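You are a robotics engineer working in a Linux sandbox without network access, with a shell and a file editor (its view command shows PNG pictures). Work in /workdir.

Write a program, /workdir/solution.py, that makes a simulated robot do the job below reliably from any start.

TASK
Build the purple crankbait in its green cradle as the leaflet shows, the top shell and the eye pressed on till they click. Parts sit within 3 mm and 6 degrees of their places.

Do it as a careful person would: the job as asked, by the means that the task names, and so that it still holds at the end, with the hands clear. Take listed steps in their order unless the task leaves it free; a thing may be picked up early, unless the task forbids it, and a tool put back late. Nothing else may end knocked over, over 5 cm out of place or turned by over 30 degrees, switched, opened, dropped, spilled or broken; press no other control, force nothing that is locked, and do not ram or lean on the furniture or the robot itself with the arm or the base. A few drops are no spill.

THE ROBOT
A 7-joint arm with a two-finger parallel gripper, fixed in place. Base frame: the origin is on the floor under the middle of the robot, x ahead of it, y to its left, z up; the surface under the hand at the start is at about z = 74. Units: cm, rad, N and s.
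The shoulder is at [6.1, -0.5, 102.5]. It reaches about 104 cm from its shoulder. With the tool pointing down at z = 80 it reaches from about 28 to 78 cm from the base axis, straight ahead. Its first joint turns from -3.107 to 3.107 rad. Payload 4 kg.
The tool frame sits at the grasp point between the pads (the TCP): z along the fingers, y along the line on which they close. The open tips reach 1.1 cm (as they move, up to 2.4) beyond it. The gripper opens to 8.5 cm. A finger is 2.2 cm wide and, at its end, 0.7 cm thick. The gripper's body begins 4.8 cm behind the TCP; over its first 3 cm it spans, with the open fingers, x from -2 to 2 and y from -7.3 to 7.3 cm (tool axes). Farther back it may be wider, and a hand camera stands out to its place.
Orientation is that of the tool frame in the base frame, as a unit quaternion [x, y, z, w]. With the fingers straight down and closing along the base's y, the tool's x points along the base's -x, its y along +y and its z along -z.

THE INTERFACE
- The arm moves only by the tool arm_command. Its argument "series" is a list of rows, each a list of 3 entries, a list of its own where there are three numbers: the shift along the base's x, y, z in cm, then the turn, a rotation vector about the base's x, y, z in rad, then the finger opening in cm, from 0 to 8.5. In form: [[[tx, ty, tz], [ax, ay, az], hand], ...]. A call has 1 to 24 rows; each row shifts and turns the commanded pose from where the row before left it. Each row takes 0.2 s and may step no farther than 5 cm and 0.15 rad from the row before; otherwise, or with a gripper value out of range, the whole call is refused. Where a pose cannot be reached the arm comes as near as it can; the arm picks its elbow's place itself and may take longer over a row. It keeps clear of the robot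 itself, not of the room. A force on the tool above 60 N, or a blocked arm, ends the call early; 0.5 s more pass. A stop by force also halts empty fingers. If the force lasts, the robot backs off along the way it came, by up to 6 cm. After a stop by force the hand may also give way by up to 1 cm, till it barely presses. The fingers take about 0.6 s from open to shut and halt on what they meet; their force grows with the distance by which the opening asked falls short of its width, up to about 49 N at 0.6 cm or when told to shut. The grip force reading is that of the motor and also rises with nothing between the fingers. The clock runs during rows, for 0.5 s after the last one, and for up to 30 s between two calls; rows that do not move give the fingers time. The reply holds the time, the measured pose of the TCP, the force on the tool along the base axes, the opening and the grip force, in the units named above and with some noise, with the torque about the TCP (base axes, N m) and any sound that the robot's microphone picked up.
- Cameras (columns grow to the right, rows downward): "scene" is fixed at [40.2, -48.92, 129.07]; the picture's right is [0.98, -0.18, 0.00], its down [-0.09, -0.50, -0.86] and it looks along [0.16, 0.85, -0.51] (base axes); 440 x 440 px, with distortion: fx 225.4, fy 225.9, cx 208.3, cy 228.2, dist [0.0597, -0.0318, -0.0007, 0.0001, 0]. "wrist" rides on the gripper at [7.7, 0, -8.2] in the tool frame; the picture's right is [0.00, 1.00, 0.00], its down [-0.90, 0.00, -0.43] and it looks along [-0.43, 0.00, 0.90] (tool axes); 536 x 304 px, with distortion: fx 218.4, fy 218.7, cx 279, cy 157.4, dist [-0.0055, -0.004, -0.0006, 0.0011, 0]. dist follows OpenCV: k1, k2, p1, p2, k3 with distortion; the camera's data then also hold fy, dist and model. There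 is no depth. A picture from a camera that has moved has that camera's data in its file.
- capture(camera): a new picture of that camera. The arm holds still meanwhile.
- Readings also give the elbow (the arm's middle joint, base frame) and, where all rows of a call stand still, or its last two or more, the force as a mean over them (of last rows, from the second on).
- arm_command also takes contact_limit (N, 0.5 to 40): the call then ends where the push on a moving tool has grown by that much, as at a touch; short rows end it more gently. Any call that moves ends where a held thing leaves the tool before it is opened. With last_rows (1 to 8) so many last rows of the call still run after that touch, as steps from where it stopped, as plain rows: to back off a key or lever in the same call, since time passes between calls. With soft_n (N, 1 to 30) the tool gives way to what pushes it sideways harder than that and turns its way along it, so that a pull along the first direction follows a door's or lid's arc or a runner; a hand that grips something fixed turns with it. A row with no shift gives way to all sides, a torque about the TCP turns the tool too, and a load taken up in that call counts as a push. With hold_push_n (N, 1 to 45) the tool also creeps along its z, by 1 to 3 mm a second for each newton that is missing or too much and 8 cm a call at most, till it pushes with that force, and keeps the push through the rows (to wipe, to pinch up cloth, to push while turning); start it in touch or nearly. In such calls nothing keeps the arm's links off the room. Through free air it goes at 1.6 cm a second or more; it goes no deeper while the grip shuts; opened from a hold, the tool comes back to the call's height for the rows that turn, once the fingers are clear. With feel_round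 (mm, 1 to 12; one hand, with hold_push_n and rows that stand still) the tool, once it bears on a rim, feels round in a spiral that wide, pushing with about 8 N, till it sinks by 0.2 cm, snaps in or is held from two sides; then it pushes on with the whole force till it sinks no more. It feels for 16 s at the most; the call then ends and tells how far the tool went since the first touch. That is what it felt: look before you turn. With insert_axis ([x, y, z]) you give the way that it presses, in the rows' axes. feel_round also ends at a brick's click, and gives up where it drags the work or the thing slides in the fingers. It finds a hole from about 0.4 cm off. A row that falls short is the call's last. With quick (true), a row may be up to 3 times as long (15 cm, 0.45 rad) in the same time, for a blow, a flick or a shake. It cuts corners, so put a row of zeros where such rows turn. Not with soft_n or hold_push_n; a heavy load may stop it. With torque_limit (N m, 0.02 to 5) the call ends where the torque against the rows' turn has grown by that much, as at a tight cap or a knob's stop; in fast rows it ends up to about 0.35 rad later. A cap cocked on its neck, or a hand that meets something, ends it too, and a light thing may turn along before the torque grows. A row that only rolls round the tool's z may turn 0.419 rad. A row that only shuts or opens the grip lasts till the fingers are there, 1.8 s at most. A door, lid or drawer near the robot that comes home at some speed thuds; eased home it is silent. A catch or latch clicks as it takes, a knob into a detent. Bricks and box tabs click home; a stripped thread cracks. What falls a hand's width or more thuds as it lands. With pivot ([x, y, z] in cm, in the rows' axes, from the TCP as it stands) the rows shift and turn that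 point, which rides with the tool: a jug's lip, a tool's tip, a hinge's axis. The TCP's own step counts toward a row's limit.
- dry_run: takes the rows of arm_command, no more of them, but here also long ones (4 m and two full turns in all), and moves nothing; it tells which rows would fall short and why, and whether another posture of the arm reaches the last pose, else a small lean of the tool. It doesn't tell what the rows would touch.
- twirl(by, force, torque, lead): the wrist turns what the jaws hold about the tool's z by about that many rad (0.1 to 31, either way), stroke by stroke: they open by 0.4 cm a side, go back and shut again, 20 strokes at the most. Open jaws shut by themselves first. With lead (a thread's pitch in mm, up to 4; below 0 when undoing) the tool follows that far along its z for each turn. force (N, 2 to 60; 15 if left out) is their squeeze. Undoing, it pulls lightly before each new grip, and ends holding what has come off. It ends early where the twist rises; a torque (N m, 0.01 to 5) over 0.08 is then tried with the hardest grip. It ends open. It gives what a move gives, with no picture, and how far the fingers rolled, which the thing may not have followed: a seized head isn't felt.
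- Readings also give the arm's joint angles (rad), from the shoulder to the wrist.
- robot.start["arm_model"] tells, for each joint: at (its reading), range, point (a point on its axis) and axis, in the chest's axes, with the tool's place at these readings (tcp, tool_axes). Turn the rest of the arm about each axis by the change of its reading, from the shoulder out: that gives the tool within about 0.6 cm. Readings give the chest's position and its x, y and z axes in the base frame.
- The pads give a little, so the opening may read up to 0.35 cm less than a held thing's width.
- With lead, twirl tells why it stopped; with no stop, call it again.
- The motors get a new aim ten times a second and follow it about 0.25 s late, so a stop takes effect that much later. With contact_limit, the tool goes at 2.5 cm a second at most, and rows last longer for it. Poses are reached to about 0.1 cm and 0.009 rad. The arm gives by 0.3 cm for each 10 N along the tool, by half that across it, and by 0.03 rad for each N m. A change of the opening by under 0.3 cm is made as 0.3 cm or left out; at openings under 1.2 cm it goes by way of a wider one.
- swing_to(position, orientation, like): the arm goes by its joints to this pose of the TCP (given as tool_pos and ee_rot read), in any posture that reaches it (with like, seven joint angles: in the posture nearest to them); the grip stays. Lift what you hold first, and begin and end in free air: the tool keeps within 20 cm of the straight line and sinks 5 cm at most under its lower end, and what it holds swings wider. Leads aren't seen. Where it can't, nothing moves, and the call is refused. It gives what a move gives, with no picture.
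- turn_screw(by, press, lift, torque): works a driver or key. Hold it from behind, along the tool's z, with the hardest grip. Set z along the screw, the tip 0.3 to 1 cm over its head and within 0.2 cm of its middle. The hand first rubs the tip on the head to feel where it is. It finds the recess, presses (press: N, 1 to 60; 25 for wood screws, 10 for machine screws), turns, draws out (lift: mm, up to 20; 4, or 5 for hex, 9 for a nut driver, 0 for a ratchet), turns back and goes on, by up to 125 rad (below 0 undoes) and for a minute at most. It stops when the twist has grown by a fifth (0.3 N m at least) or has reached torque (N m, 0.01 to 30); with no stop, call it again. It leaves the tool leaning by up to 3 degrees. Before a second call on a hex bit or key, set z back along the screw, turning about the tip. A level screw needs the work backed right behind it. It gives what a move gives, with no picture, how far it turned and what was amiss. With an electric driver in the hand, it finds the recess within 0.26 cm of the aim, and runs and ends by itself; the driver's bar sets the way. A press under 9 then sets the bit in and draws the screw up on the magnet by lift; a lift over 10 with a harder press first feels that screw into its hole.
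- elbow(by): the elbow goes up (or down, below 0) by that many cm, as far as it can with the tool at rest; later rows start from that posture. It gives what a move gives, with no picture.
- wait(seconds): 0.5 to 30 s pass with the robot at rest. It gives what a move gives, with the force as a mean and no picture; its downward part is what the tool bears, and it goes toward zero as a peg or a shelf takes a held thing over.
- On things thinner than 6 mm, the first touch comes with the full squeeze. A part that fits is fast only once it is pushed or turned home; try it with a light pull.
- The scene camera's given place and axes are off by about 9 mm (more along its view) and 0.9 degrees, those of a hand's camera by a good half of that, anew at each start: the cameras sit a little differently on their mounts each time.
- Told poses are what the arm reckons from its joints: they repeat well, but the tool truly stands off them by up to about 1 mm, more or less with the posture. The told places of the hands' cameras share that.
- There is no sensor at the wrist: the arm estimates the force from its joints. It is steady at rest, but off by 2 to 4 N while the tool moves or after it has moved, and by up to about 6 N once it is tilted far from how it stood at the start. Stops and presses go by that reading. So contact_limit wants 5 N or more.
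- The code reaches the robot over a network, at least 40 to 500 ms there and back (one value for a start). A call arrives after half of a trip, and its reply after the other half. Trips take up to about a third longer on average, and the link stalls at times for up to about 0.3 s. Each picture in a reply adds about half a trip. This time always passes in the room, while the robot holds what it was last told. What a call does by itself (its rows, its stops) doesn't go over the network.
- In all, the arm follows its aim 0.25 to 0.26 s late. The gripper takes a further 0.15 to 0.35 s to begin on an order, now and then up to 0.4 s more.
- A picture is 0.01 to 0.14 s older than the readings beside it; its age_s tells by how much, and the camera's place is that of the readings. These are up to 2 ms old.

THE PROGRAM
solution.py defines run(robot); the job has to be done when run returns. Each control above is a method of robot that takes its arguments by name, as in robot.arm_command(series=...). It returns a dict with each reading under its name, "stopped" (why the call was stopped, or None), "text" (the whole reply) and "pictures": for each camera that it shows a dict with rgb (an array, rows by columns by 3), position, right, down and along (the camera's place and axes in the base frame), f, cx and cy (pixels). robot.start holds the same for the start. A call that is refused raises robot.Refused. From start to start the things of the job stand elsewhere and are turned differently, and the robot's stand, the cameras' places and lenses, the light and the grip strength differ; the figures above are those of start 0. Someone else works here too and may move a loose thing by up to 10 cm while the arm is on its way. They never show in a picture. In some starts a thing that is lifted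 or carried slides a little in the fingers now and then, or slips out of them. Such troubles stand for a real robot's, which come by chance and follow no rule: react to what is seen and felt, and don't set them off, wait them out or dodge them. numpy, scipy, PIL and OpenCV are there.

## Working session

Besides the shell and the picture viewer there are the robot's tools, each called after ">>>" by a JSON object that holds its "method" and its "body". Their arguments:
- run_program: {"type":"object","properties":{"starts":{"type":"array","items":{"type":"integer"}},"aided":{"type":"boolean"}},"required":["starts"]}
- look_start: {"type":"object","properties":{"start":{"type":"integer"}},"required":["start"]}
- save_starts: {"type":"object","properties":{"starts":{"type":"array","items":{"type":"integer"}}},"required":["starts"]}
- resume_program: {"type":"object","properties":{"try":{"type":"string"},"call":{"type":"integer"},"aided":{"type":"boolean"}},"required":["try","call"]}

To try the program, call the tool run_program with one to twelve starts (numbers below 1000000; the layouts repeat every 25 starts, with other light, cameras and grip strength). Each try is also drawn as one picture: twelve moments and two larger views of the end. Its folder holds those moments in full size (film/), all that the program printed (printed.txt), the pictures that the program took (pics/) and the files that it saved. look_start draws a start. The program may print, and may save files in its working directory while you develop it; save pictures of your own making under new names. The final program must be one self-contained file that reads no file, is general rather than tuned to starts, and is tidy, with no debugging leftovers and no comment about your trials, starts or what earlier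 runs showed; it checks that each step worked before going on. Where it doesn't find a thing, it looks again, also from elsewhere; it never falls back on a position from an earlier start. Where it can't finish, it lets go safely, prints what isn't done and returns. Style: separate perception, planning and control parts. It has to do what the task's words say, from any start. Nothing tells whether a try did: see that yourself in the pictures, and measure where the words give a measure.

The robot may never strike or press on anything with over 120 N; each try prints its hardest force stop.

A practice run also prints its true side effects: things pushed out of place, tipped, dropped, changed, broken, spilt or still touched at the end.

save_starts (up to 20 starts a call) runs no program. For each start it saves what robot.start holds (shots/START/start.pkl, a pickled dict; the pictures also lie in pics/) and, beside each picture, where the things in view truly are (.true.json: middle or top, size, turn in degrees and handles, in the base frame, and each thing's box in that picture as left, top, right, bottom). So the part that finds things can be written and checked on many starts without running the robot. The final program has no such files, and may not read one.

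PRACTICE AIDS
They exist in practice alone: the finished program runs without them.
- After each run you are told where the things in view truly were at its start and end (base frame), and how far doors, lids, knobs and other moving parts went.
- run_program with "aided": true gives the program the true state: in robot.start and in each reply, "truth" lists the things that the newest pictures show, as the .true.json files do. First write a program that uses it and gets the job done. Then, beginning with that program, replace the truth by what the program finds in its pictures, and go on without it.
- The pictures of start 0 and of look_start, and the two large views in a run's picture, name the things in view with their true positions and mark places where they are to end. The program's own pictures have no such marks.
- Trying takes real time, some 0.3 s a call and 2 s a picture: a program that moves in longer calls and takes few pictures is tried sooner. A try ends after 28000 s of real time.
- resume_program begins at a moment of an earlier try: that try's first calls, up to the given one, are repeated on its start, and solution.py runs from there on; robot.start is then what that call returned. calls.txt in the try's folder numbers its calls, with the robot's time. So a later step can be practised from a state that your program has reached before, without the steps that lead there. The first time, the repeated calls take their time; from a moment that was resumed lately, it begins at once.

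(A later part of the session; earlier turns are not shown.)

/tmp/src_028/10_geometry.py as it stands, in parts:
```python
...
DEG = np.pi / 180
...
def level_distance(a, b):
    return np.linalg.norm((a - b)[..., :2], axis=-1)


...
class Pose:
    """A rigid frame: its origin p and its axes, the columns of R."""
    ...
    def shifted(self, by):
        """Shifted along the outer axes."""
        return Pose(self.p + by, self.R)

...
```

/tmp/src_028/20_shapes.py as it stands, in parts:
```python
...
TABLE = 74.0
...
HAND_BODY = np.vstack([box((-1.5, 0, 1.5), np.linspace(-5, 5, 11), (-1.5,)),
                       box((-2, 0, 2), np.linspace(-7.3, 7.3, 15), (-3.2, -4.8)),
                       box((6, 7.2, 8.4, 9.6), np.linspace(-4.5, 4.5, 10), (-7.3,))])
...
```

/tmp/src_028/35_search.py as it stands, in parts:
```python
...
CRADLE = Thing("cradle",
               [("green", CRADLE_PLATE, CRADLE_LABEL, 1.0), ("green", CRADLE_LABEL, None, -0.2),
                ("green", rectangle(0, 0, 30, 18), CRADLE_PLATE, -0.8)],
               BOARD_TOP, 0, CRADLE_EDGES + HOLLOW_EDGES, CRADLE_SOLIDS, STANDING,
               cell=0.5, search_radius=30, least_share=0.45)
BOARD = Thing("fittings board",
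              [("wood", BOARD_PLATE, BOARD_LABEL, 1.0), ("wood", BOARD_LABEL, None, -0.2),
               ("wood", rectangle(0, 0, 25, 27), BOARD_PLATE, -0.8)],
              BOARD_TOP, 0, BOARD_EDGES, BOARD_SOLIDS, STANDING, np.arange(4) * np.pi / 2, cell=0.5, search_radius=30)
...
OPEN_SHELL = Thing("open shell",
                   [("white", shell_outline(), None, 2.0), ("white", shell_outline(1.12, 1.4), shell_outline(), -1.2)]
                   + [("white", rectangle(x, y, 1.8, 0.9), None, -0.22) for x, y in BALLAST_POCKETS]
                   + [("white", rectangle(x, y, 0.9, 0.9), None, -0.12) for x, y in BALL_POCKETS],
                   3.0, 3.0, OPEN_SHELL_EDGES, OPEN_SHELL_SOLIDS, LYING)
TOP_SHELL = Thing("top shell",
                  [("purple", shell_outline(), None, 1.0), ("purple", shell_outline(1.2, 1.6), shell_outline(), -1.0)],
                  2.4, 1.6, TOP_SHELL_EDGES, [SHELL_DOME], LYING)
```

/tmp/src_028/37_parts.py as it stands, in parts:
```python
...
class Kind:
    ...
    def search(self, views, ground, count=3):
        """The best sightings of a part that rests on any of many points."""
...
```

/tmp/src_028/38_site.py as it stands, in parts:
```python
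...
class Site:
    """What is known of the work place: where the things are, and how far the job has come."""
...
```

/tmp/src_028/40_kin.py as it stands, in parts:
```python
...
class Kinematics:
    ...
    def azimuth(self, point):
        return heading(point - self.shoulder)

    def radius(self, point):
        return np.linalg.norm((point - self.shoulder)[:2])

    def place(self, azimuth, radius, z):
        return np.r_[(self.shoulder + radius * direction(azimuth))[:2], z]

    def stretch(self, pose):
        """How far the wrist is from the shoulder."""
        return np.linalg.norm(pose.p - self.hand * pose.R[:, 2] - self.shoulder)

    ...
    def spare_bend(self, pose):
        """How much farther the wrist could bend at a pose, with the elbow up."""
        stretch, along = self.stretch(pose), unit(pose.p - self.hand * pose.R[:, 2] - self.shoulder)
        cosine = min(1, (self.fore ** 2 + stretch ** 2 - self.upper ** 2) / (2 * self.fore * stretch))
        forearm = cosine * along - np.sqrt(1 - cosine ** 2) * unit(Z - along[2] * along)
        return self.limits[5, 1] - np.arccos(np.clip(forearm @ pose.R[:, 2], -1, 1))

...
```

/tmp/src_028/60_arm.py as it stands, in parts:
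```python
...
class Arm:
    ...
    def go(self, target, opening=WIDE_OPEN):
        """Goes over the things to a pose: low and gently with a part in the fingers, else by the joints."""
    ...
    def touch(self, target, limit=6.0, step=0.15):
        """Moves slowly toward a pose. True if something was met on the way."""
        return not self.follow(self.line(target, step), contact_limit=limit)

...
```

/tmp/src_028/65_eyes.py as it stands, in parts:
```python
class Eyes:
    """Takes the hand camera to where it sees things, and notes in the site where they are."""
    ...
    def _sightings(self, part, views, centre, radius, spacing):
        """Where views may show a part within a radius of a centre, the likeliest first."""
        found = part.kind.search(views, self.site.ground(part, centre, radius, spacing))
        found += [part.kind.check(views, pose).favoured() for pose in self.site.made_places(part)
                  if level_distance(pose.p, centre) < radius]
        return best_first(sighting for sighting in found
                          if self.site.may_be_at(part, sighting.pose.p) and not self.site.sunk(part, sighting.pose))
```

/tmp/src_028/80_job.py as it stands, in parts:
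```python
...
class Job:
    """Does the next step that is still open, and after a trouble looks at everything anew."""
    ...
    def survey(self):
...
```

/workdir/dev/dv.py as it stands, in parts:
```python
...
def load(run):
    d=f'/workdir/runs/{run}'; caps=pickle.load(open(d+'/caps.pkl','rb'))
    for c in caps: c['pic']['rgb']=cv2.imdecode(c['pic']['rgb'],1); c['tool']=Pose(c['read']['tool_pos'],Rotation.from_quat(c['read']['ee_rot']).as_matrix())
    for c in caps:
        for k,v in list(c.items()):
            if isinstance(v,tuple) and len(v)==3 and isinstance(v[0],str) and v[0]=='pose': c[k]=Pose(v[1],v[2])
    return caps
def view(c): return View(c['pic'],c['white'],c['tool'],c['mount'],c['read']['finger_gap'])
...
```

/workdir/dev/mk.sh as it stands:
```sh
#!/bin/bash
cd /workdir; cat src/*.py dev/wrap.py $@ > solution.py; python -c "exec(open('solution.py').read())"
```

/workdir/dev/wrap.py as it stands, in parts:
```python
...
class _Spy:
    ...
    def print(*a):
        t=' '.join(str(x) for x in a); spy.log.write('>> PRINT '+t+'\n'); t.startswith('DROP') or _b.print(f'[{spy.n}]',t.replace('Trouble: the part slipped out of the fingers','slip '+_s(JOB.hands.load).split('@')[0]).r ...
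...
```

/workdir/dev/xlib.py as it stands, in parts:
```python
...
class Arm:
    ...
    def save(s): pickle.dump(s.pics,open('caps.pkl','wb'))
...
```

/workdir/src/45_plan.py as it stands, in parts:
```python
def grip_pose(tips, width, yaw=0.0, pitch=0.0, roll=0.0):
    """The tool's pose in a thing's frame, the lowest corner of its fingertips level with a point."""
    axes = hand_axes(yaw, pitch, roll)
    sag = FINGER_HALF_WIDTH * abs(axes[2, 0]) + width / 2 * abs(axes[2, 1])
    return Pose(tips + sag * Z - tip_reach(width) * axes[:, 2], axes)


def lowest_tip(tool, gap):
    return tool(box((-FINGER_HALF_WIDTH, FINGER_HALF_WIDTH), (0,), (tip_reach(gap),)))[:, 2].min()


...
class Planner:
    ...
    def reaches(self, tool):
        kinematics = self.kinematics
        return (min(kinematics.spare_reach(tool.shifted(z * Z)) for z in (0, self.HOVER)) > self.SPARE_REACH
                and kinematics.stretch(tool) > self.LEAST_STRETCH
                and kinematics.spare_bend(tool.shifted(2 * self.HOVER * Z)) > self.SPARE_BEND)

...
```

View /tmp/v/a.png

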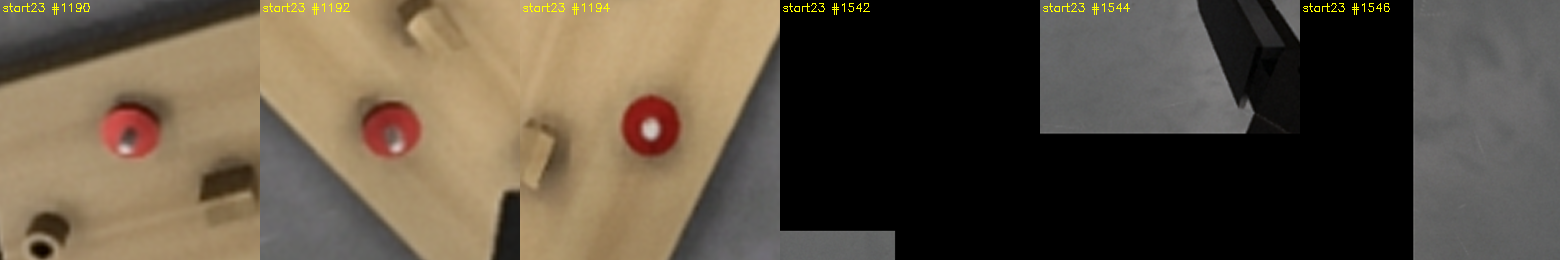

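```bash
cd /workdir && ls runs/029_start23 runs/029_start23/film; python - <<'E'
from PIL import Image
import glob
f=sorted(glob.glob('/workdir/runs/029_start23/film/*'))
ims=[Image.open(x).convert('RGB') for x in f[-4:]]
print([i.size for i in ims])
h=440
ims=[i.resize((int(i.width*h/i.height),h)) for i in ims]
W=sum(i.width for i in ims); o=Image.new('RGB',(W,h)); x=0
for i in ims: o.paste(i,(x,0)); x+=i.width
o.save('/tmp/v/a.png')
E
```

```text
runs/029_start23:
calls.txt
caps.pkl
film
film.png
log.txt
pics
printed.txt
solution.py

runs/029_start23/film:
00_0s.png
01_89s.png
02_182s.png
03_357s.png
04_690s.png
05_949s.png
06_1295s.png
07_1777s.png
08_2441s.png
09_2850s.png
10_3334s.png
11_3827s.png
[(640, 400), (640, 400), (640, 400), (640, 400)]
```

View /tmp/v/a.png

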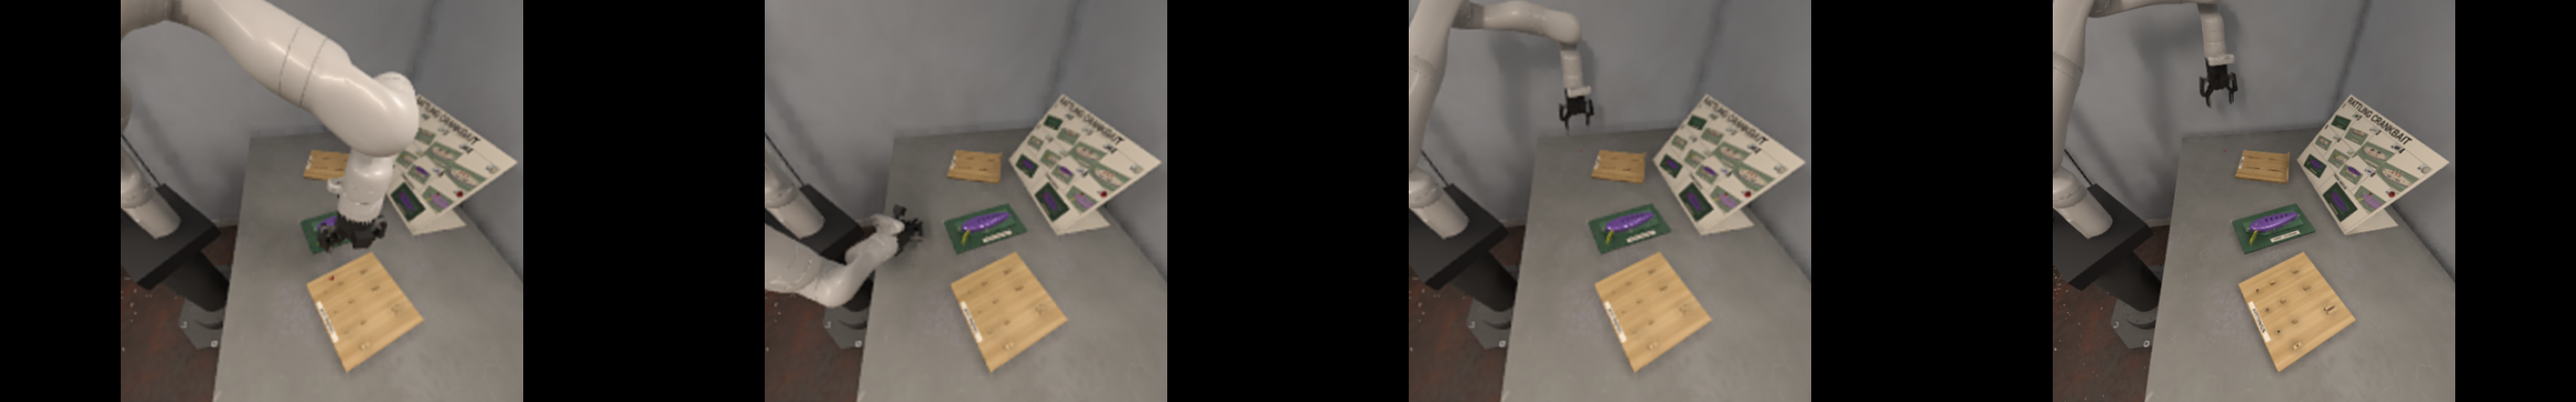

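```bash
cd /workdir && sed -n 95,162p src/20_shapes.py; cat src/40_kin.py | sed -n 1,94p
```

```text
    + [Outline(LIP_SLOT(at_height(rectangle(0.85, 0, 1.7, 0.4), 0))[:, :2], 0, "pale", False, 0.15, False)])

STRIPES = [[(-2.96 + 1.765 * k, 1.05 - 0.11 * k), (-2.76 + 1.765 * k, -0.955 + 0.115 * k),
            (-2.10 + 1.765 * k, 1.02 - 0.11 * k)] for k in range(5)]
TOP_SHELL_EDGES = ([Silhouette(SHELL_DOME, "purple", spacing=0.3)]
                   + [Outline(stripe, SHELL_DEPTH, "purple", False, 0.2) for stripe in STRIPES]
                   + [Outline(circle(*EYE_HOLE, 0.29), SHELL_DEPTH, "purple", False, 0.07)])

# The cradle and the fittings board: z = 0 is the table.
CRADLE_PLATE = rectangle(0, 0, 25, 13)
CRADLE_LABEL = rectangle(2.0, -5.2, 10.0, 1.3)
CRADLE_BLOCK = [(9.5, 3.4), (-9.5, 3.4), (-9.5, -0.15), (-4.0, -3.4), (9.5, -3.4)]
CRADLE_HOLLOW = [(-5.8, -2.28), (-2.5, -2.68), (1.6, -2.43), (5.5, -1.62), (8.58, -0.85), (8.58, 0.85),
                 (5.5, 1.62), (1.6, 2.43), (-2.5, 2.68), (-5.8, 2.28), (-7.6, 1.6), (-8.55, 0.78), (-8.55, -0.6)]
CRADLE_TOP = 2.4
CRADLE_SOLIDS = [at_height(CRADLE_PLATE, BOARD_TOP), at_height(CRADLE_BLOCK, CRADLE_TOP)]
SHELL_IN_CRADLE = Pose((0, 0, 3.2))
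CRADLE_EDGES = [
    Outline([(-5.8, -2.33)] + CRADLE_BLOCK[3:] + CRADLE_BLOCK[:3], CRADLE_TOP, "light", True, 0.35, False),
    Outline(CRADLE_LABEL, BOARD_TOP, "light", spacing=0.3)]
HOLLOW_EDGES = [Outline(CRADLE_HOLLOW, CRADLE_TOP, "light", False, 0.3, False)]

BOARD_PLATE = rectangle(0, 0, 20, 22)
BOARD_LABEL = rectangle(0, -10.18, 9.0, 1.4)
BOARD_EDGES = [Silhouette(box((-10, 10), (-11, 11), (0, BOARD_TOP)), "yellow", spacing=0.6),
               Outline(BOARD_LABEL, BOARD_TOP, "pale", spacing=0.3)]
BALLAST_HOMES = [(x, 5, 2.65) for x in (-6, -1)]
BALL_HOMES = [(x, -7.2, 2.5) for x in (-6, -1, 4)]
SWIVEL_HOMES = [(x, -2.6, 2.55) for x in (-6, -1, 4)]
LIP_HOMES, EYE_HOMES = [(5.5, 6.9, 3.2)], [(8, -5, 2.4)]
BOARD_SOLIDS = [at_height(BOARD_PLATE, BOARD_TOP)] + [
    at_height(rectangle(x, y, *size), top) for homes, size, top in
    [(BALLAST_HOMES, (0.6, 1.8), 2.1), (BALL_HOMES, (0.8, 0.8), 1.95), (SWIVEL_HOMES, (0.5, 1.1), 2.1),
     (LIP_HOMES, (1.2, 2.6), 2.1), (EYE_HOMES, (0.75, 2.0), 2.4)] for x, y, _ in homes]

# The fittings, upright as they sit in the lure; the origin is where they are gripped.
BALLAST_BODY = revolved([(-1, 0.55), (1, 0.55)], X)
BALL_BODY = revolved([0.6 * direction(a)[:2] for a in np.linspace(0.1, np.pi - 0.1, 10)], Z)
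SWIVEL_BARREL = revolved([(-0.62, 0.45), (0.45, 0.45), (0.62, 0.35)], X)
SWIVEL_SHANK = revolved([(0.7, 0.12), (1.5, 0.12)], X)
SWIVEL_RING = at_height(circle(2.0, 0, 0.48), 0)
LIP_TAB = box((-3.9, -1.8), (-0.15, 0.15), (-0.8, 0.8))
LIP_BLADE = np.vstack([box((x,), (-0.15, 0.15), (-z, z)) for x, z in [(-1.8, 1.3), (-1.35, 2), (1.5, 2), (2.5, 0.8)]])
EYE_HEAD = revolved([(0, 0.65), (0.25, 0.65), (0.5, 0.35)], Z)
EYE_PUPIL = at_height(circle(0, 0, 0.32), 0.5)
EYE_PEG = revolved([(-0.6, 0.2), (0, 0.2)], Z)

# The hand, in the tool frame.
FINGER_HALF_WIDTH = 1.1
FINGER_PROFILE = [(0, 0.75), (0.55, 1.2), (1.8, 1.6)]  # how thick a finger is, how far behind its tip
WIDE_OPEN = 8.5
HAND_BODY = np.vstack([box((-1.5, 0, 1.5), np.linspace(-5, 5, 11), (-1.5,)),
                       box((-2, 0, 2), np.linspace(-7.3, 7.3, 15), (-3.2, -4.8)),
                       box((6, 7.2, 8.4, 9.6), np.linspace(-4.5, 4.5, 10), (-7.3,))])


def tip_reach(gap):
    """How far the fingertips stand out beyond the tool's origin at an opening."""
    return np.interp(gap, [1.2, 2, 3, 4, 5, 6, 7, 8.5], [2.4, 2.38, 2.32, 2.22, 2.07, 1.87, 1.61, 1.06])


def fingertip_sweep(width, opening):
    """Points over which the fingertips pass as they shut from an opening on a width."""
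    finger = np.vstack([box(np.linspace(-FINGER_HALF_WIDTH, FINGER_HALF_WIDTH, 9),
                            np.linspace(width / 2 + 0.05, opening / 2 + thickness, 7), (tip_reach(width) - behind,))
                        for behind, thickness in FINGER_PROFILE])
    return np.vstack([finger, finger * [1, -1, 1]])

# ======================================================================================
# Planning
# ======================================================================================

class Kinematics:
    """The arm's model: what it reaches, and with which joint angles when its elbow is up."""

    def __init__(self, start):
        model = start["arm_model"]
        chest = Pose(start["chest position"], np.array(start["chest axes"]).T)
        self.at, self.limits = np.array(model["at"]), np.array(model["range"])
        self.points, self.axes = chest(model["point"]), unit(np.array(model["axis"]) @ chest.R.T)
        self.tool = chest * Pose(model["tcp"], np.array(model["tool_axes"]).T)
        self.shoulder = np.r_[self.points[0, :2], self.points[1, 2]]
        self.upper, self.fore = np.linalg.norm(self.points[[3, 5]] - self.points[[1, 3]], axis=1)
        self.hand = np.linalg.norm(self.tool.p - self.points[5])

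    def azimuth(self, point):
        return heading(point - self.shoulder)

    def radius(self, point):
        return np.linalg.norm((point - self.shoulder)[:2])

    def place(self, azimuth, radius, z):
        return np.r_[(self.shoulder + radius * direction(azimuth))[:2], z]

    def stretch(self, pose):
        """How far the wrist is from the shoulder."""
        return np.linalg.norm(pose.p - self.hand * pose.R[:, 2] - self.shoulder)

    def spare_reach(self, pose):
        return self.upper + self.fore - self.stretch(pose)

    def spare_bend(self, pose):
        """How much farther the wrist could bend at a pose, with the elbow up."""
        stretch, along = self.stretch(pose), unit(pose.p - self.hand * pose.R[:, 2] - self.shoulder)
        cosine = min(1, (self.fore ** 2 + stretch ** 2 - self.upper ** 2) / (2 * self.fore * stretch))
        forearm = cosine * along - np.sqrt(1 - cosine ** 2) * unit(Z - along[2] * along)
        return self.limits[5, 1] - np.arccos(np.clip(forearm @ pose.R[:, 2], -1, 1))

    def within_reach(self, pose):
        """A pose, drawn toward the shoulder as far as the arm's reach requires."""
        inward = -direction(self.azimuth(pose.p))
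        for _ in range(300):
            if self.spare_reach(pose) > 0.5:
                break
            pose = pose.shifted(0.2 * inward)
        return pose

    def polar(self, pose):
        """Azimuth, radius, height, lean (two numbers) and twist, the last three from the arm's plane."""
        azimuth = self.azimuth(pose.p)
        axes = turn(-Z * azimuth) @ pose.R
        lean = unit(np.cross(-Z, axes[:, 2])) * np.arccos(np.clip(-axes[2, 2], -1, 1))
        return np.r_[azimuth, self.radius(pose.p), pose.p[2], lean[:2], heading(turn(-lean) @ axes[:, 0])]

    def from_polar(self, values):
        return Pose(self.place(*values[:3]), turn(Z * values[0]) @ turn([*values[3:5], 0]) @ hand_axes(values[5]))

    def twist(self, pose):
        return self.polar(pose)[5]

    def forward(self, angles):
        pose = self.tool
        for k in reversed(range(len(angles))):
            R = turn(self.axes[k] * (angles[k] - self.at[k]))
            pose = Pose(self.points[k] - R @ self.points[k], R) * pose
        return pose

    def posture(self, pose):
        """Joint angles for a pose with the elbow as upright as the joints' ranges allow, or None."""
        wrist = pose.p - self.hand * pose.R[:, 2]
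        angles = np.array([self.azimuth(wrist), 0.7, 0, 1.2, 0, 1.1, self.twist(pose)])
        for swivel in np.arange(0, 1.3, 0.2) * -np.sign(angles[6]):
            angles[2] = swivel
            angles = self._solve(angles, pose, [0, 1, 3, 4, 5, 6])
            if angles is None:
                return None
            if np.all((angles > self.limits[:, 0] + 0.15) & (angles < self.limits[:, 1] - 0.15)):
                return angles
        return None

    def _solve(self, angles, pose, free):
        for _ in range(30):
            error = pose.step_to(self.forward(angles))
            if abs(error).max() < 1e-3:
                return angles
            slopes = np.array([(pose.step_to(self.forward(angles + 1e-5 * np.eye(7)[k])) - error) / 1e-5
                               for k in free]).T
            step = -np.linalg.lstsq(slopes, error, rcond=None)[0]
            angles[free] += step * min(1, 0.3 / abs(step).max())
        return None
```

```bash
cd /workdir && ls dev; cat dev/zoom.py; cat dev/t13.py; cat dev/ed.py
```

```text
ba.py
crop.py
dv.py
ed.py
lg.sh
mk.sh
mont.py
o1.py
o2.py
o_drop.py
o_end.py
off.py
old_parts.py
prof.py
slides.py
state.py
t1.py
t10.py
t11.py
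t12.py
t13.py
t14.py
t2.py
t3.py
t4.py
t5.py
t6.py
t7.py
t8.py
t9.py
tags.py
tr.sh
where.py
wrap.py
x1.py
x10.py
x11.py
x12.py
x2.py
x3.py
x4.py
x5.py
x6.py
x7.py
x8.py
x9.py
xlib.py
z1.py
zoom.py
exec(open('/workdir/dev/dv.py').read())
def zoom(v,p,half,size=200,pts=None,label=''):
    u=v.project(np.array(p)); h=half*v.focal[0]/np.linalg.norm(v.camera.p-p); s=size/2/h
    M=np.array([[s,0,size/2-s*u[0]],[0,s,size/2-s*u[1]]]); im=cv2.warpAffine(v.rgb.clip(0,255).astype(np.uint8)[...,::-1].copy(),M,(size,size),flags=cv2.INTER_CUBIC)
    for cloud in pts or []:
        q=v.project(cloud)@M[:,:2].T+M[:,2]; cv2.polylines(im,[cv2.convexHull(np.round(q*8).astype(np.int32))],True,(255,255,0),1,cv2.LINE_AA,3)
    cv2.putText(im,label,(2,11),0,0.38,(0,255,255),1); return im
def sheet(ims,cols,out='/tmp/v/a.png'):
    h,w=ims[0].shape[:2]; W=np.zeros((h*((len(ims)+cols-1)//cols),w*cols,3),np.uint8)
    for k,i in enumerate(ims): W[k//cols*h:k//cols*h+h,k%cols*w:k%cols*w+w]=i
    cv2.imwrite(out,W)
# replay ball sightings with the present code
exec(open('/workdir/dev/dv.py').read())
import re
res={}
for d in sorted(sum([glob.glob('/workdir/runs/'+a) for a in sys.argv[1:]],[])):
    txt=open(d+'/log.txt').read()
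    if '_sightings(rattle' not in txt: continue
    caps=load(d.split('/')[-1]); k=0; seen=set()
    for l in txt.split('\n'):
        m=re.match(r'\d+ capture #(\d+)',l)
        if m: k=int(m[1])
        m=re.search(r'_sightings\(rattle ball@.*\., \[(.*?)\], ([\d.]+), ([\d.]+)\) = ',l)
        if not m: continue
        centre=np.array(m[1].split(),float); rad=float(m[2]); key=(rad,tuple(np.round(centre[:2]/2)))
        if key in seen: continue
        seen.add(key); cs=caps[k-(2 if rad<5 else 1):k+1]; c=cs[-1]
        site=Site(); site.at={t:c[t.name] for t in (CRADLE,BOARD,OPEN_SHELL,TOP_SHELL)}; site.face_z=c['open shell'].p[2]
        T=[np.array(t['centre']) for c in cs for t in c['truth'] if t['name']=='rattle ball']
        balls=[p for p in site.parts if p.kind is BALL]; part=Part(BALL,balls[0].home); part.astray=Pose(centre)
        for b in balls: b.astray=Pose((0,0,0))
        made=[p.p for p in site.made_places(part)]; part.not_at=[np.zeros(3)]+[t for t in T if min(np.linalg.norm(t-m) for m in made)<.4]
        T=[t for t in T if min(np.linalg.norm(t-m) for m in made)>=.4 and level_distance(t,centre)<rad]
        e=Eyes.__new__(Eyes); e.site=site
        S=e._sightings(part,[view(c) for c in cs],centre,rad,float(m[3]))
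        true=[s.score for s in S if any(np.linalg.norm(s.pose.p-t)<1 for t in T)]; false=[s.score for s in S if not any(np.linalg.norm(s.pose.p-t)<1 for t in T)]
        if T: res.setdefault((rad,'true'),[]).append('%.2f'%max(true+[0]))
        res.setdefault((rad,'false'),[]).append('%.2f'%max(false+[0]))
for k,v in sorted(res.items()): print(k,' '.join(sorted(v)))
def sub(path, old, new):
    s=open('/workdir/'+path).read(); assert s.count(old)==1,(path,old,s.count(old)); open('/workdir/'+path,'w').write(s.replace(old,new))
```

```bash
cd /workdir && cat > dev/t15.py <<'E'
# replay close eye sightings with the present code: tilt against truth
exec(open('/workdir/dev/dv.py').read())
import re
for d in sorted(sum([glob.glob('/workdir/runs/'+a) for a in sys.argv[1:]],[])):
    if not os.path.exists(d+'/log.txt'): continue
    txt=open(d+'/log.txt').read()
    if '_sightings(eye' not in txt: continue
    caps=load(d.split('/')[-1]); k=0; seen=set()
    for l in txt.split('\n'):
        m=re.match(r'\d+ capture #(\d+)',l)
        if m: k=int(m[1])
        m=re.search(r'_sightings\(eye@.*\., \[(.*?)\], ([\d.]+), ([\d.]+)\) = ',l)
        if not m or float(m[2])>5: continue
        centre=np.array(m[1].split(),float); rad=4.5
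        cs=caps[k-2:k+1]; c=cs[-1]
        T=[t for c in cs for t in c['truth'] or [] if 'eye' in t['name'] and level_distance(np.array(t['centre']),centre)<6]
        if not T or tuple(T[0]['centre']) in seen: continue
        seen.add(tuple(T[0]['centre']))
        site=Site(); site.at={t:c[t.name] for t in (CRADLE,BOARD,OPEN_SHELL,TOP_SHELL)}; site.face_z=c['open shell'].p[2]; site.top_laid=True
        part=site.parts[-1]; part.astray=Pose(centre); part.not_at=[np.zeros(3)]
        e=Eyes.__new__(Eyes); e.site=site
        S=e._sightings(part,[view(c) for c in cs],centre,rad,0.2)
        print(d[-11:],c['n'],'true tilt',T[0]['tilt'],'z',T[0]['centre'][2],'off %.1f'%level_distance(np.array(T[0]['centre']),centre),' | '.join('%.2f t%d'%(s.score,np.arccos(s.pose.R[2,2].clip(-1,1))/DEG) for s in S[:5]))
E
grep -q "import.*os" dev/dv.py || sed -i '1i import os' dev/dv.py; python dev/t15.py '02[2-9]*'
```

```text
026_start15 959 true tilt 180 z 75.7 off 0.1 0.66 t180 | 0.62 t175 | 0.40 t49 | 0.34 t0 | 0.32 t49
026_start15 983 true tilt 90 z 74.6 off 0.7 0.58 t89 | 0.54 t93 | 0.44 t89 | 0.41 t89 | 0.40 t65
026_start15 1012 true tilt 0 z 74.5 off 0.0 0.66 t0 | 0.62 t176 | 0.62 t1 | 0.39 t180 | 0.38 t89
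026_start16 696 true tilt 49 z 74.4 off 0.2 0.53 t179 | 0.53 t49 | 0.49 t45 | 0.49 t175 | 0.43 t0
026_start16 726 true tilt 49 z 74.4 off 0.4 0.49 t180 | 0.46 t49 | 0.45 t176 | 0.43 t47 | 0.40 t49
026_start16 761 true tilt 49 z 74.4 off 1.2 0.51 t49 | 0.49 t180 | 0.47 t48 | 0.45 t174 | 0.43 t49
026_start19 723 true tilt 90 z 74.6 off 0.5 0.55 t89 | 0.50 t95 | 0.44 t89 | 0.42 t90 | 0.37 t65
026_start19 751 true tilt 49 z 74.4 off 0.5 0.50 t49 | 0.45 t48 | 0.43 t180 | 0.42 t45 | 0.41 t174
027_start14 736 true tilt 180 z 75.7 off 1.0 0.68 t180 | 0.62 t178 | 0.55 t5 | 0.48 t0 | 0.48 t30
027_start14 762 true tilt 49 z 74.4 off 3.0 0.55 t49 | 0.51 t180 | 0.50 t50 | 0.49 t177 | 0.43 t89
027_start17 965 true tilt 90 z 74.6 off 0.2 0.54 t89 | 0.51 t89 | 0.40 t68 | 0.39 t89 | 0.37 t91
027_start17 994 true tilt 0 z 74.5 off 0.2 0.66 t0 | 0.60 t3 | 0.54 t23 | 0.51 t28 | 0.41 t49
027_start21 767 true tilt 180 z 75.7 off 0.0 0.65 t179 | 0.61 t178 | 0.47 t0 | 0.47 t29 | 0.47 t29
027_start21 817 true tilt 180 z 74.5 off 3.3 0.71 t180 | 0.65 t174 | 0.50 t0 | 0.46 t49 | 0.43 t49
027_start21 843 true tilt 180 z 74.5 off 2.0 0.49 t180 | 0.44 t178 | 0.36 t0 | 0.33 t35 | 0.32 t49
027_start21 870 true tilt 180 z 74.5 off 2.1 0.70 t180 | 0.64 t178 | 0.47 t0 | 0.42 t49 | 0.40 t49
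027_start21 897 true tilt 180 z 74.5 off 1.6 0.51 t179 | 0.46 t176 | 0.38 t0 | 0.33 t49 | 0.32 t49
027_start21 921 true tilt 180 z 74.5 off 1.8 0.50 t180 | 0.46 t178 | 0.35 t35 | 0.35 t0 | 0.32 t49
027_start21 974 true tilt 90 z 74.6 off 1.2 0.56 t89 | 0.53 t93 | 0.44 t89 | 0.41 t86 | 0.40 t68
027_start21 998 true tilt 0 z 74.5 off 0.2 0.68 t0 | 0.62 t1 | 0.62 t178 | 0.51 t25 | 0.39 t179
027_start24 818 true tilt 180 z 75.7 off 0.1 0.47 t180 | 0.44 t176 | 0.39 t1 | 0.37 t0 | 0.35 t35
027_start24 842 true tilt 180 z 74.5 off 2.0 0.73 t180 | 0.67 t178 | 0.53 t0 | 0.53 t31 | 0.50 t32
027_start24 871 true tilt 90 z 74.6 off 0.8 0.50 t89 | 0.48 t90 | 0.41 t89 | 0.40 t87 | 0.37 t61
027_start24 895 true tilt 0 z 74.5 off 0.1 0.65 t0 | 0.61 t2 | 0.56 t22 | 0.54 t24 | 0.42 t48
029_start18 749 true tilt 180 z 74.5 off 0.1 0.75 t179 | 0.68 t178 | 0.56 t0 | 0.55 t29 | 0.53 t31
029_start18 837 true tilt 180 z 74.5 off 1.3 0.75 t180 | 0.69 t178 | 0.55 t0 | 0.55 t28 | 0.45 t49
029_start18 884 true tilt 90 z 74.6 off 0.1 0.49 t89 | 0.46 t90 | 0.44 t89 | 0.44 t86 | 0.38 t56
029_start18 909 true tilt 0 z 74.5 off 0.0 0.65 t0 | 0.60 t2 | 0.59 t172 | 0.49 t30 | 0.44 t179
029_start20 1122 true tilt 90 z 75.8 off 0.5 0.41 t89 | 0.41 t95 | 0.31 t89 | 0.29 t92 | 0.28 t59
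029_start20 1149 true tilt 49 z 74.4 off 0.3 0.51 t49 | 0.47 t46 | 0.46 t180 | 0.45 t174 | 0.42 t89
029_start22 910 true tilt 180 z 74.5 off 0.7 0.68 t180 | 0.64 t178 | 0.54 t0 | 0.52 t30 | 0.49 t31
029_start22 944 true tilt 180 z 74.5 off 4.3 0.71 t180 | 0.66 t176 | 0.54 t0 | 0.52 t32 | 0.45 t49
029_start22 968 true tilt 49 z 74.4 off 0.7 0.54 t49 | 0.50 t49 | 0.46 t180 | 0.45 t177 | 0.42 t10
029_start23 1194 true tilt 180 z 75.7 off 4.9 0.42 t31 | 0.36 t49 | 0.33 t49 | 0.29 t89 | 0.18 t93
029_start23 1340 true tilt 180 z 79.2 off 0.5 0.66 t178 | 0.66 t180 | 0.57 t0 | 0.45 t0 | 0.45 t30
029_start23 1394 true tilt 180 z 74.5 off 3.1 0.74 t180 | 0.68 t176 | 0.56 t0 | 0.56 t30 | 0.52 t30
029_start23 1418 true tilt 180 z 74.5 off 1.2 0.73 t180 | 0.67 t175 | 0.54 t0 | 0.52 t28 | 0.46 t49
029_start23 1443 true tilt 180 z 74.5 off 1.3 0.72 t180 | 0.68 t177 | 0.61 t1 | 0.57 t0 | 0.54 t29
029_start23 1474 true tilt 180 z 74.5 off 2.1 0.74 t180 | 0.69 t176 | 0.57 t0 | 0.53 t30 | 0.47 t49
029_start23 1500 true tilt 90 z 74.6 off 0.1 0.51 t89 | 0.49 t87 | 0.41 t66 | 0.38 t89 | 0.38 t88
029_start23 1546 true tilt 180 z 74.5 off 0.1 0.74 t179 | 0.68 t177 | 0.55 t27 | 0.51 t0 | 0.43 t49
029_start23 1657 true tilt 180 z 74.5 off 0.3 0.74 t180 | 0.68 t177 | 0.54 t29 | 0.53 t0 | 0.52 t29
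029_start23 1739 true tilt 180 z 74.5 off 0.3 0.72 t180 | 0.67 t177 | 0.56 t25 | 0.53 t0 | 0.52 t28
029_start25 524 true tilt 0 z 76.3 off 0.1 0.73 t0 | 0.67 t3 | 0.61 t179 | 0.59 t177 | 0.58 t25
029_start25 575 true tilt 180 z 75.7 off 0.1 0.69 t180 | 0.63 t179 | 0.51 t27 | 0.51 t0 | 0.50 t28
029_start25 609 true tilt 180 z 75.7 off 1.0 0.71 t180 | 0.65 t177 | 0.46 t0 | 0.39 t49 | 0.39 t49
029_start25 633 true tilt 90 z 74.6 off 1.0 0.55 t89 | 0.52 t90 | 0.43 t71 | 0.42 t89 | 0.40 t85
029_start25 659 true tilt 49 z 74.4 off 0.4 0.53 t49 | 0.49 t49 | 0.49 t49 | 0.47 t89 | 0.45 t100
029_start27 651 true tilt 180 z 74.5 off 4.7 0.69 t180 | 0.63 t177 | 0.54 t0 | 0.45 t30 | 0.38 t49
029_start27 676 true tilt 180 z 74.5 off 0.8 0.75 t180 | 0.69 t177 | 0.56 t0 | 0.52 t29 | 0.50 t32
029_start27 701 true tilt 90 z 74.6 off 0.8 0.55 t89 | 0.51 t87 | 0.45 t68 | 0.40 t89 | 0.39 t87
029_start27 732 true tilt 90 z 74.6 off 0.7 0.55 t89 | 0.51 t89 | 0.41 t71 | 0.39 t89 | 0.38 t84
029_start27 759 true tilt 0 z 74.5 off 0.1 0.70 t0 | 0.64 t3 | 0.61 t22 | 0.60 t175 | 0.46 t179
029_start28 742 true tilt 180 z 75.7 off 4.0 0.60 t180 | 0.58 t173 | 0.36 t0 | 0.36 t49 | 0.33 t49
029_start28 766 true tilt 90 z 74.6 off 0.6 0.54 t89 | 0.50 t86 | 0.43 t68 | 0.41 t89 | 0.39 t91
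029_start28 794 true tilt 0 z 74.5 off 0.1 0.66 t0 | 0.63 t1 | 0.60 t177 | 0.48 t30 | 0.40 t89
```

```bash
cd /workdir && cat > dev/o_pitch.py <<'E'

def _build(self):
    self.survey()
    arm,k=self.arm,self.arm.kinematics
    az=k.azimuth(self.site.at[CRADLE].p)
    print('cradle r',k.radius(self.site.at[CRADLE].p))
    for pitch,r,tw in [(-40,43,0),(-44,43,0),(-48,43,0),(-52,43,0),(62,56,0),(66,56,0),(70,56,0),(66,50,1.2),(70,50,1.2)]:
        tool=grip_pose(k.place(az,r,TABLE),1.3,az+tw,pitch*DEG)
        print('\n',pitch,tw,self.planner.reaches(tool),'%.2f %.1f'%(k.spare_bend(tool),k.stretch(tool)))
        try:
            arm.go(tool.shifted(5*Z),1.3)
            arm.touch(tool.shifted(-1*Z))
            print('tip %.2f'%(lowest_tip(arm.pose,1.3)-TABLE),'body %.2f'%(arm.pose(HAND_BODY)[:,2].min()-TABLE),str(arm.stopped)[:60])
        except Trouble as e: print(e)
Job.build=_build
Site.undone=lambda self:['x']
E
dev/mk.sh dev/o_pitch.py; python - <<'E'
import json,glob,numpy as np
for s in range(25):
    f=glob.glob(f'/workdir/shots/{s}/**/*scene*.true.json',recursive=True)
    if not f: continue
    T=json.load(open(f[0])); T=T if isinstance(T,list) else T.get('things',T)
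    g={}
    for t in T:
        for k in('cradle','fittings','shell b','shells','leaflet'):
            if k in t['name']: g[k]=np.array(t['centre'][:2])-[6.1,0]
    a={k:np.arctan2(v[1],v[0]) for k,v in g.items()}
    print(s,' '.join('%s %.2f/%.0f'%(k[:5],a[k]-(a['cradle'] if k!='cradle' else 0),np.linalg.norm(g[k])) for k in g),end=' | ')
E
```

```text
0 cradl 0.31/63 | 1 cradl -0.11/48 | 2 cradl -0.88/65 fitti -0.41/68 | 3 cradl -0.94/60 fitti -0.38/67 | 4 cradl 0.41/65 fitti -0.42/60 | 5 cradl -0.93/61 shell 0.51/82 | 6 cradl 1.10/66 fitti -0.48/64 | 7 cradl 0.15/62 fitti -0.34/64 | 8 cradl -0.14/51 fitti -0.54/62 leafl 0.09/78 | 9 cradl -0.03/59 shell 0.51/56 | 10 cradl 0.17/53 fitti -0.48/57 | 11 cradl -0.92/57 | 12 cradl -1.10/63 fitti -0.44/64 | 13 cradl 1.06/66 fitti -0.42/64 | 14 cradl -0.01/56 shell 0.49/61 leafl 0.01/78 | 15 cradl -0.19/53 | 16 cradl -0.00/49 | 17 cradl -1.23/65 | 18 cradl 0.11/57 fitti -0.48/59 | 19 cradl -0.79/61 shell 0.40/68 | 20 cradl -0.97/58 fitti -0.39/67 | 21 cradl -0.10/50 shell 0.50/61 | 22 cradl 0.01/54 fitti -0.46/58 | 23 cradl -0.94/60 shell 0.52/67 | 24 cradl 0.31/56 fitti -0.48/60 shell 0.40/66 | 
```

>>> {"method": "run_program", "body": {"starts": [0], "aided": true}}

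```text
start 0: the program ran to its end; ended at 174 s after 69 calls; force stops 0; side effects: none; picture: runs/030_start0/film.png
truly, at the start (base frame, cm): lure cradle middle [65.6, 19.2, 75.2], turned -175.0 degrees; open lure shell middle [66.6, 52.0, 76.7], turned 83.0 degrees; rattle ball middle [60.6, -2.6, 76.5], turned -4.0 degrees; rattle ball middle [60.3, -7.6, 76.5], turned -4.0 degrees; rattle ball middle [59.9, -12.6, 76.5], turned -4.0 degrees; lead ballast middle [72.8, -3.4, 76.7], turned -4.0 degrees; lead ballast middle [72.4, -8.4, 76.7], turned -4.0 degrees; brass swivel middle [66.1, -2.9, 76.5], turned -4.0 degrees; brass swivel middle [65.8, -7.9, 76.5], turned -4.0 degrees; brass swivel middle [65.5, -12.9, 76.5], turned -4.0 degrees; diving lip middle [73.2, -14.9, 77.2], turned -4.0 degrees; top lure shell middle [74.8, 57.0, 75.9], turned 97.0 degrees; crankbait eye middle [61.9, -16.7, 76.3], turned -94.0 degrees
truly, at the end (base frame, cm): lure cradle middle [65.6, 19.2, 75.2], turned -175.0 degrees; open lure shell middle [66.6, 52.0, 76.7], turned 83.0 degrees; lead ballast middle [72.8, -3.4, 76.7], turned -4.0 degrees; lead ballast middle [72.4, -8.4, 76.7], turned -4.0 degrees; brass swivel middle [66.1, -2.9, 76.5], turned -4.0 degrees; brass swivel middle [65.8, -7.9, 76.5], turned -4.0 degrees; brass swivel middle [65.5, -12.9, 76.5], turned -4.0 degrees; diving lip middle [73.2, -14.9, 77.2], turned -4.0 degrees; top lure shell middle [74.8, 57.0, 75.9], turned 97.0 degrees; crankbait eye middle [61.9, -16.7, 76.3], turned -94.0 degrees; fittings board middle [67.4, -9.0, 75.2], turned -94.0 degrees; crankbait leaflet middle [91.3, 10.8, 87.3], turned -88.0 degrees; shell board middle [73.2, 46.8, 75.3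], turned -86.0 degrees
[31] cradle r 62.6440854657066; [31] 
 -40 0 True 0.40 64.5; [35] tip 0.04 body 2.00 stopped in row 13: the force on the tool changed by as much ; [35] 
 -44 0 True 0.28 66.3; [40] tip 0.02 body 1.07 stopped in row 13: the force on the tool changed by as much ; [40] 
 -48 0 False 0.17 68.0; [45] tip 0.67 body 1.01 stopped in row 8: the force on the tool changed by as much a; [45] 
 -52 0 False 0.04 69.6; [47] the arm fell short of a pose; [47] 
 62 0 False 0.57 29.1; [50] tip 2.39 body 3.84 stopped in row 21: the force on the tool changed by as much ; [50] 
 66 0 False 0.43 29.1; [54] tip 2.39 body 3.59 stopped in row 21: the force on the tool changed by as much ; [54] 
 70 0 False 0.29 29.4; [58] tip 2.41 body 3.35 stopped in row 21: the force on the tool changed by as much ; [58] 
 66 1.2 True 0.80 50.2; [63] tip 1.24 body 2.43 stopped in row 5: the force on the tool changed by as much a; [63] 
 70 1.2 True 0.73 51.0; [68] tip 1.24 body 2.12 stopped in row 6: the force on the tool changed by as much a; [69] Not done: x.;
```

```bash
cd /workdir && sed -i 's/for pitch,r,tw in \[.*\]:/for pitch,r,tw in [(64,45,1.5),(68,45,1.5),(72,45,1.5),(76,45,1.5),(80,45,1.5),(72,45,-1.5),(76,45,-1.5)]:/' dev/o_pitch.py && dev/mk.sh dev/o_pitch.py
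```

```text
(no output)
```

>>> {"method": "run_program", "body": {"starts": [0], "aided": true}}

```text
start 0: the program ran to its end; ended at 173 s after 65 calls; force stops 0; side effects: none; picture: runs/031_start0/film.png
truly, at the start (base frame, cm): lure cradle middle [65.6, 19.2, 75.2], turned -175.0 degrees; open lure shell middle [66.6, 52.0, 76.7], turned 83.0 degrees; rattle ball middle [60.6, -2.6, 76.5], turned -4.0 degrees; rattle ball middle [60.3, -7.6, 76.5], turned -4.0 degrees; rattle ball middle [59.9, -12.6, 76.5], turned -4.0 degrees; lead ballast middle [72.8, -3.4, 76.7], turned -4.0 degrees; lead ballast middle [72.4, -8.4, 76.7], turned -4.0 degrees; brass swivel middle [66.1, -2.9, 76.5], turned -4.0 degrees; brass swivel middle [65.8, -7.9, 76.5], turned -4.0 degrees; brass swivel middle [65.5, -12.9, 76.5], turned -4.0 degrees; diving lip middle [73.2, -14.9, 77.2], turned -4.0 degrees; top lure shell middle [74.8, 57.0, 75.9], turned 97.0 degrees; crankbait eye middle [61.9, -16.7, 76.3], turned -94.0 degrees
truly, at the end (base frame, cm): lure cradle middle [65.6, 19.2, 75.2], turned -175.0 degrees; open lure shell middle [66.6, 52.0, 76.7], turned 83.0 degrees; rattle ball middle [60.6, -2.6, 76.5], turned -4.0 degrees; rattle ball middle [60.3, -7.6, 76.5], turned -4.0 degrees; rattle ball middle [59.9, -12.6, 76.5], turned -4.0 degrees; lead ballast middle [72.8, -3.4, 76.7], turned -4.0 degrees; lead ballast middle [72.4, -8.4, 76.7], turned -4.0 degrees; brass swivel middle [66.1, -2.9, 76.5], turned -4.0 degrees; brass swivel middle [65.8, -7.9, 76.5], turned -4.0 degrees; brass swivel middle [65.5, -12.9, 76.5], turned -4.0 degrees; diving lip middle [73.2, -14.9, 77.2], turned -4.0 degrees; top lure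 shell middle [74.8, 57.0, 75.9], turned 97.0 degrees; crankbait eye middle [61.9, -16.7, 76.3], turned -94.0 degrees; fittings board middle [67.4, -9.0, 75.2], turned -94.0 degrees; crankbait leaflet middle [91.3, 10.8, 87.3], turned -88.0 degrees
[31] cradle r 62.64117602154223; [31] 
 64 1.5 True 0.68 53.8; [35] tip 0.04 body 1.38 stopped in row 12: the force on the tool changed by as much ; [35] 
 68 1.5 True 0.61 54.8; [40] tip 0.02 body 1.08 stopped in row 13: the force on the tool changed by as much ; [40] 
 72 1.5 True 0.55 55.9; [45] tip 0.63 body 1.47 stopped in row 8: the force on the tool changed by as much a; [45] 
 76 1.5 True 0.48 56.9; [50] tip 1.41 body 1.92 stopped in row 4: the force on the tool changed by as much a; [50] 
 80 1.5 True 0.42 58.0; [54] tip 2.23 body 2.32 stopped in row 21: the force on the tool changed by as much ; [54] 
 72 -1.5 True 0.55 55.9; [59] tip 0.61 body 1.44 stopped in row 9: the force on the tool changed by as much a; [59] 
 76 -1.5 True 0.48 56.9; [64] tip 1.35 body 1.90 stopped in row 4: the force on the tool changed by as much a; [65] Not done: x.;
```

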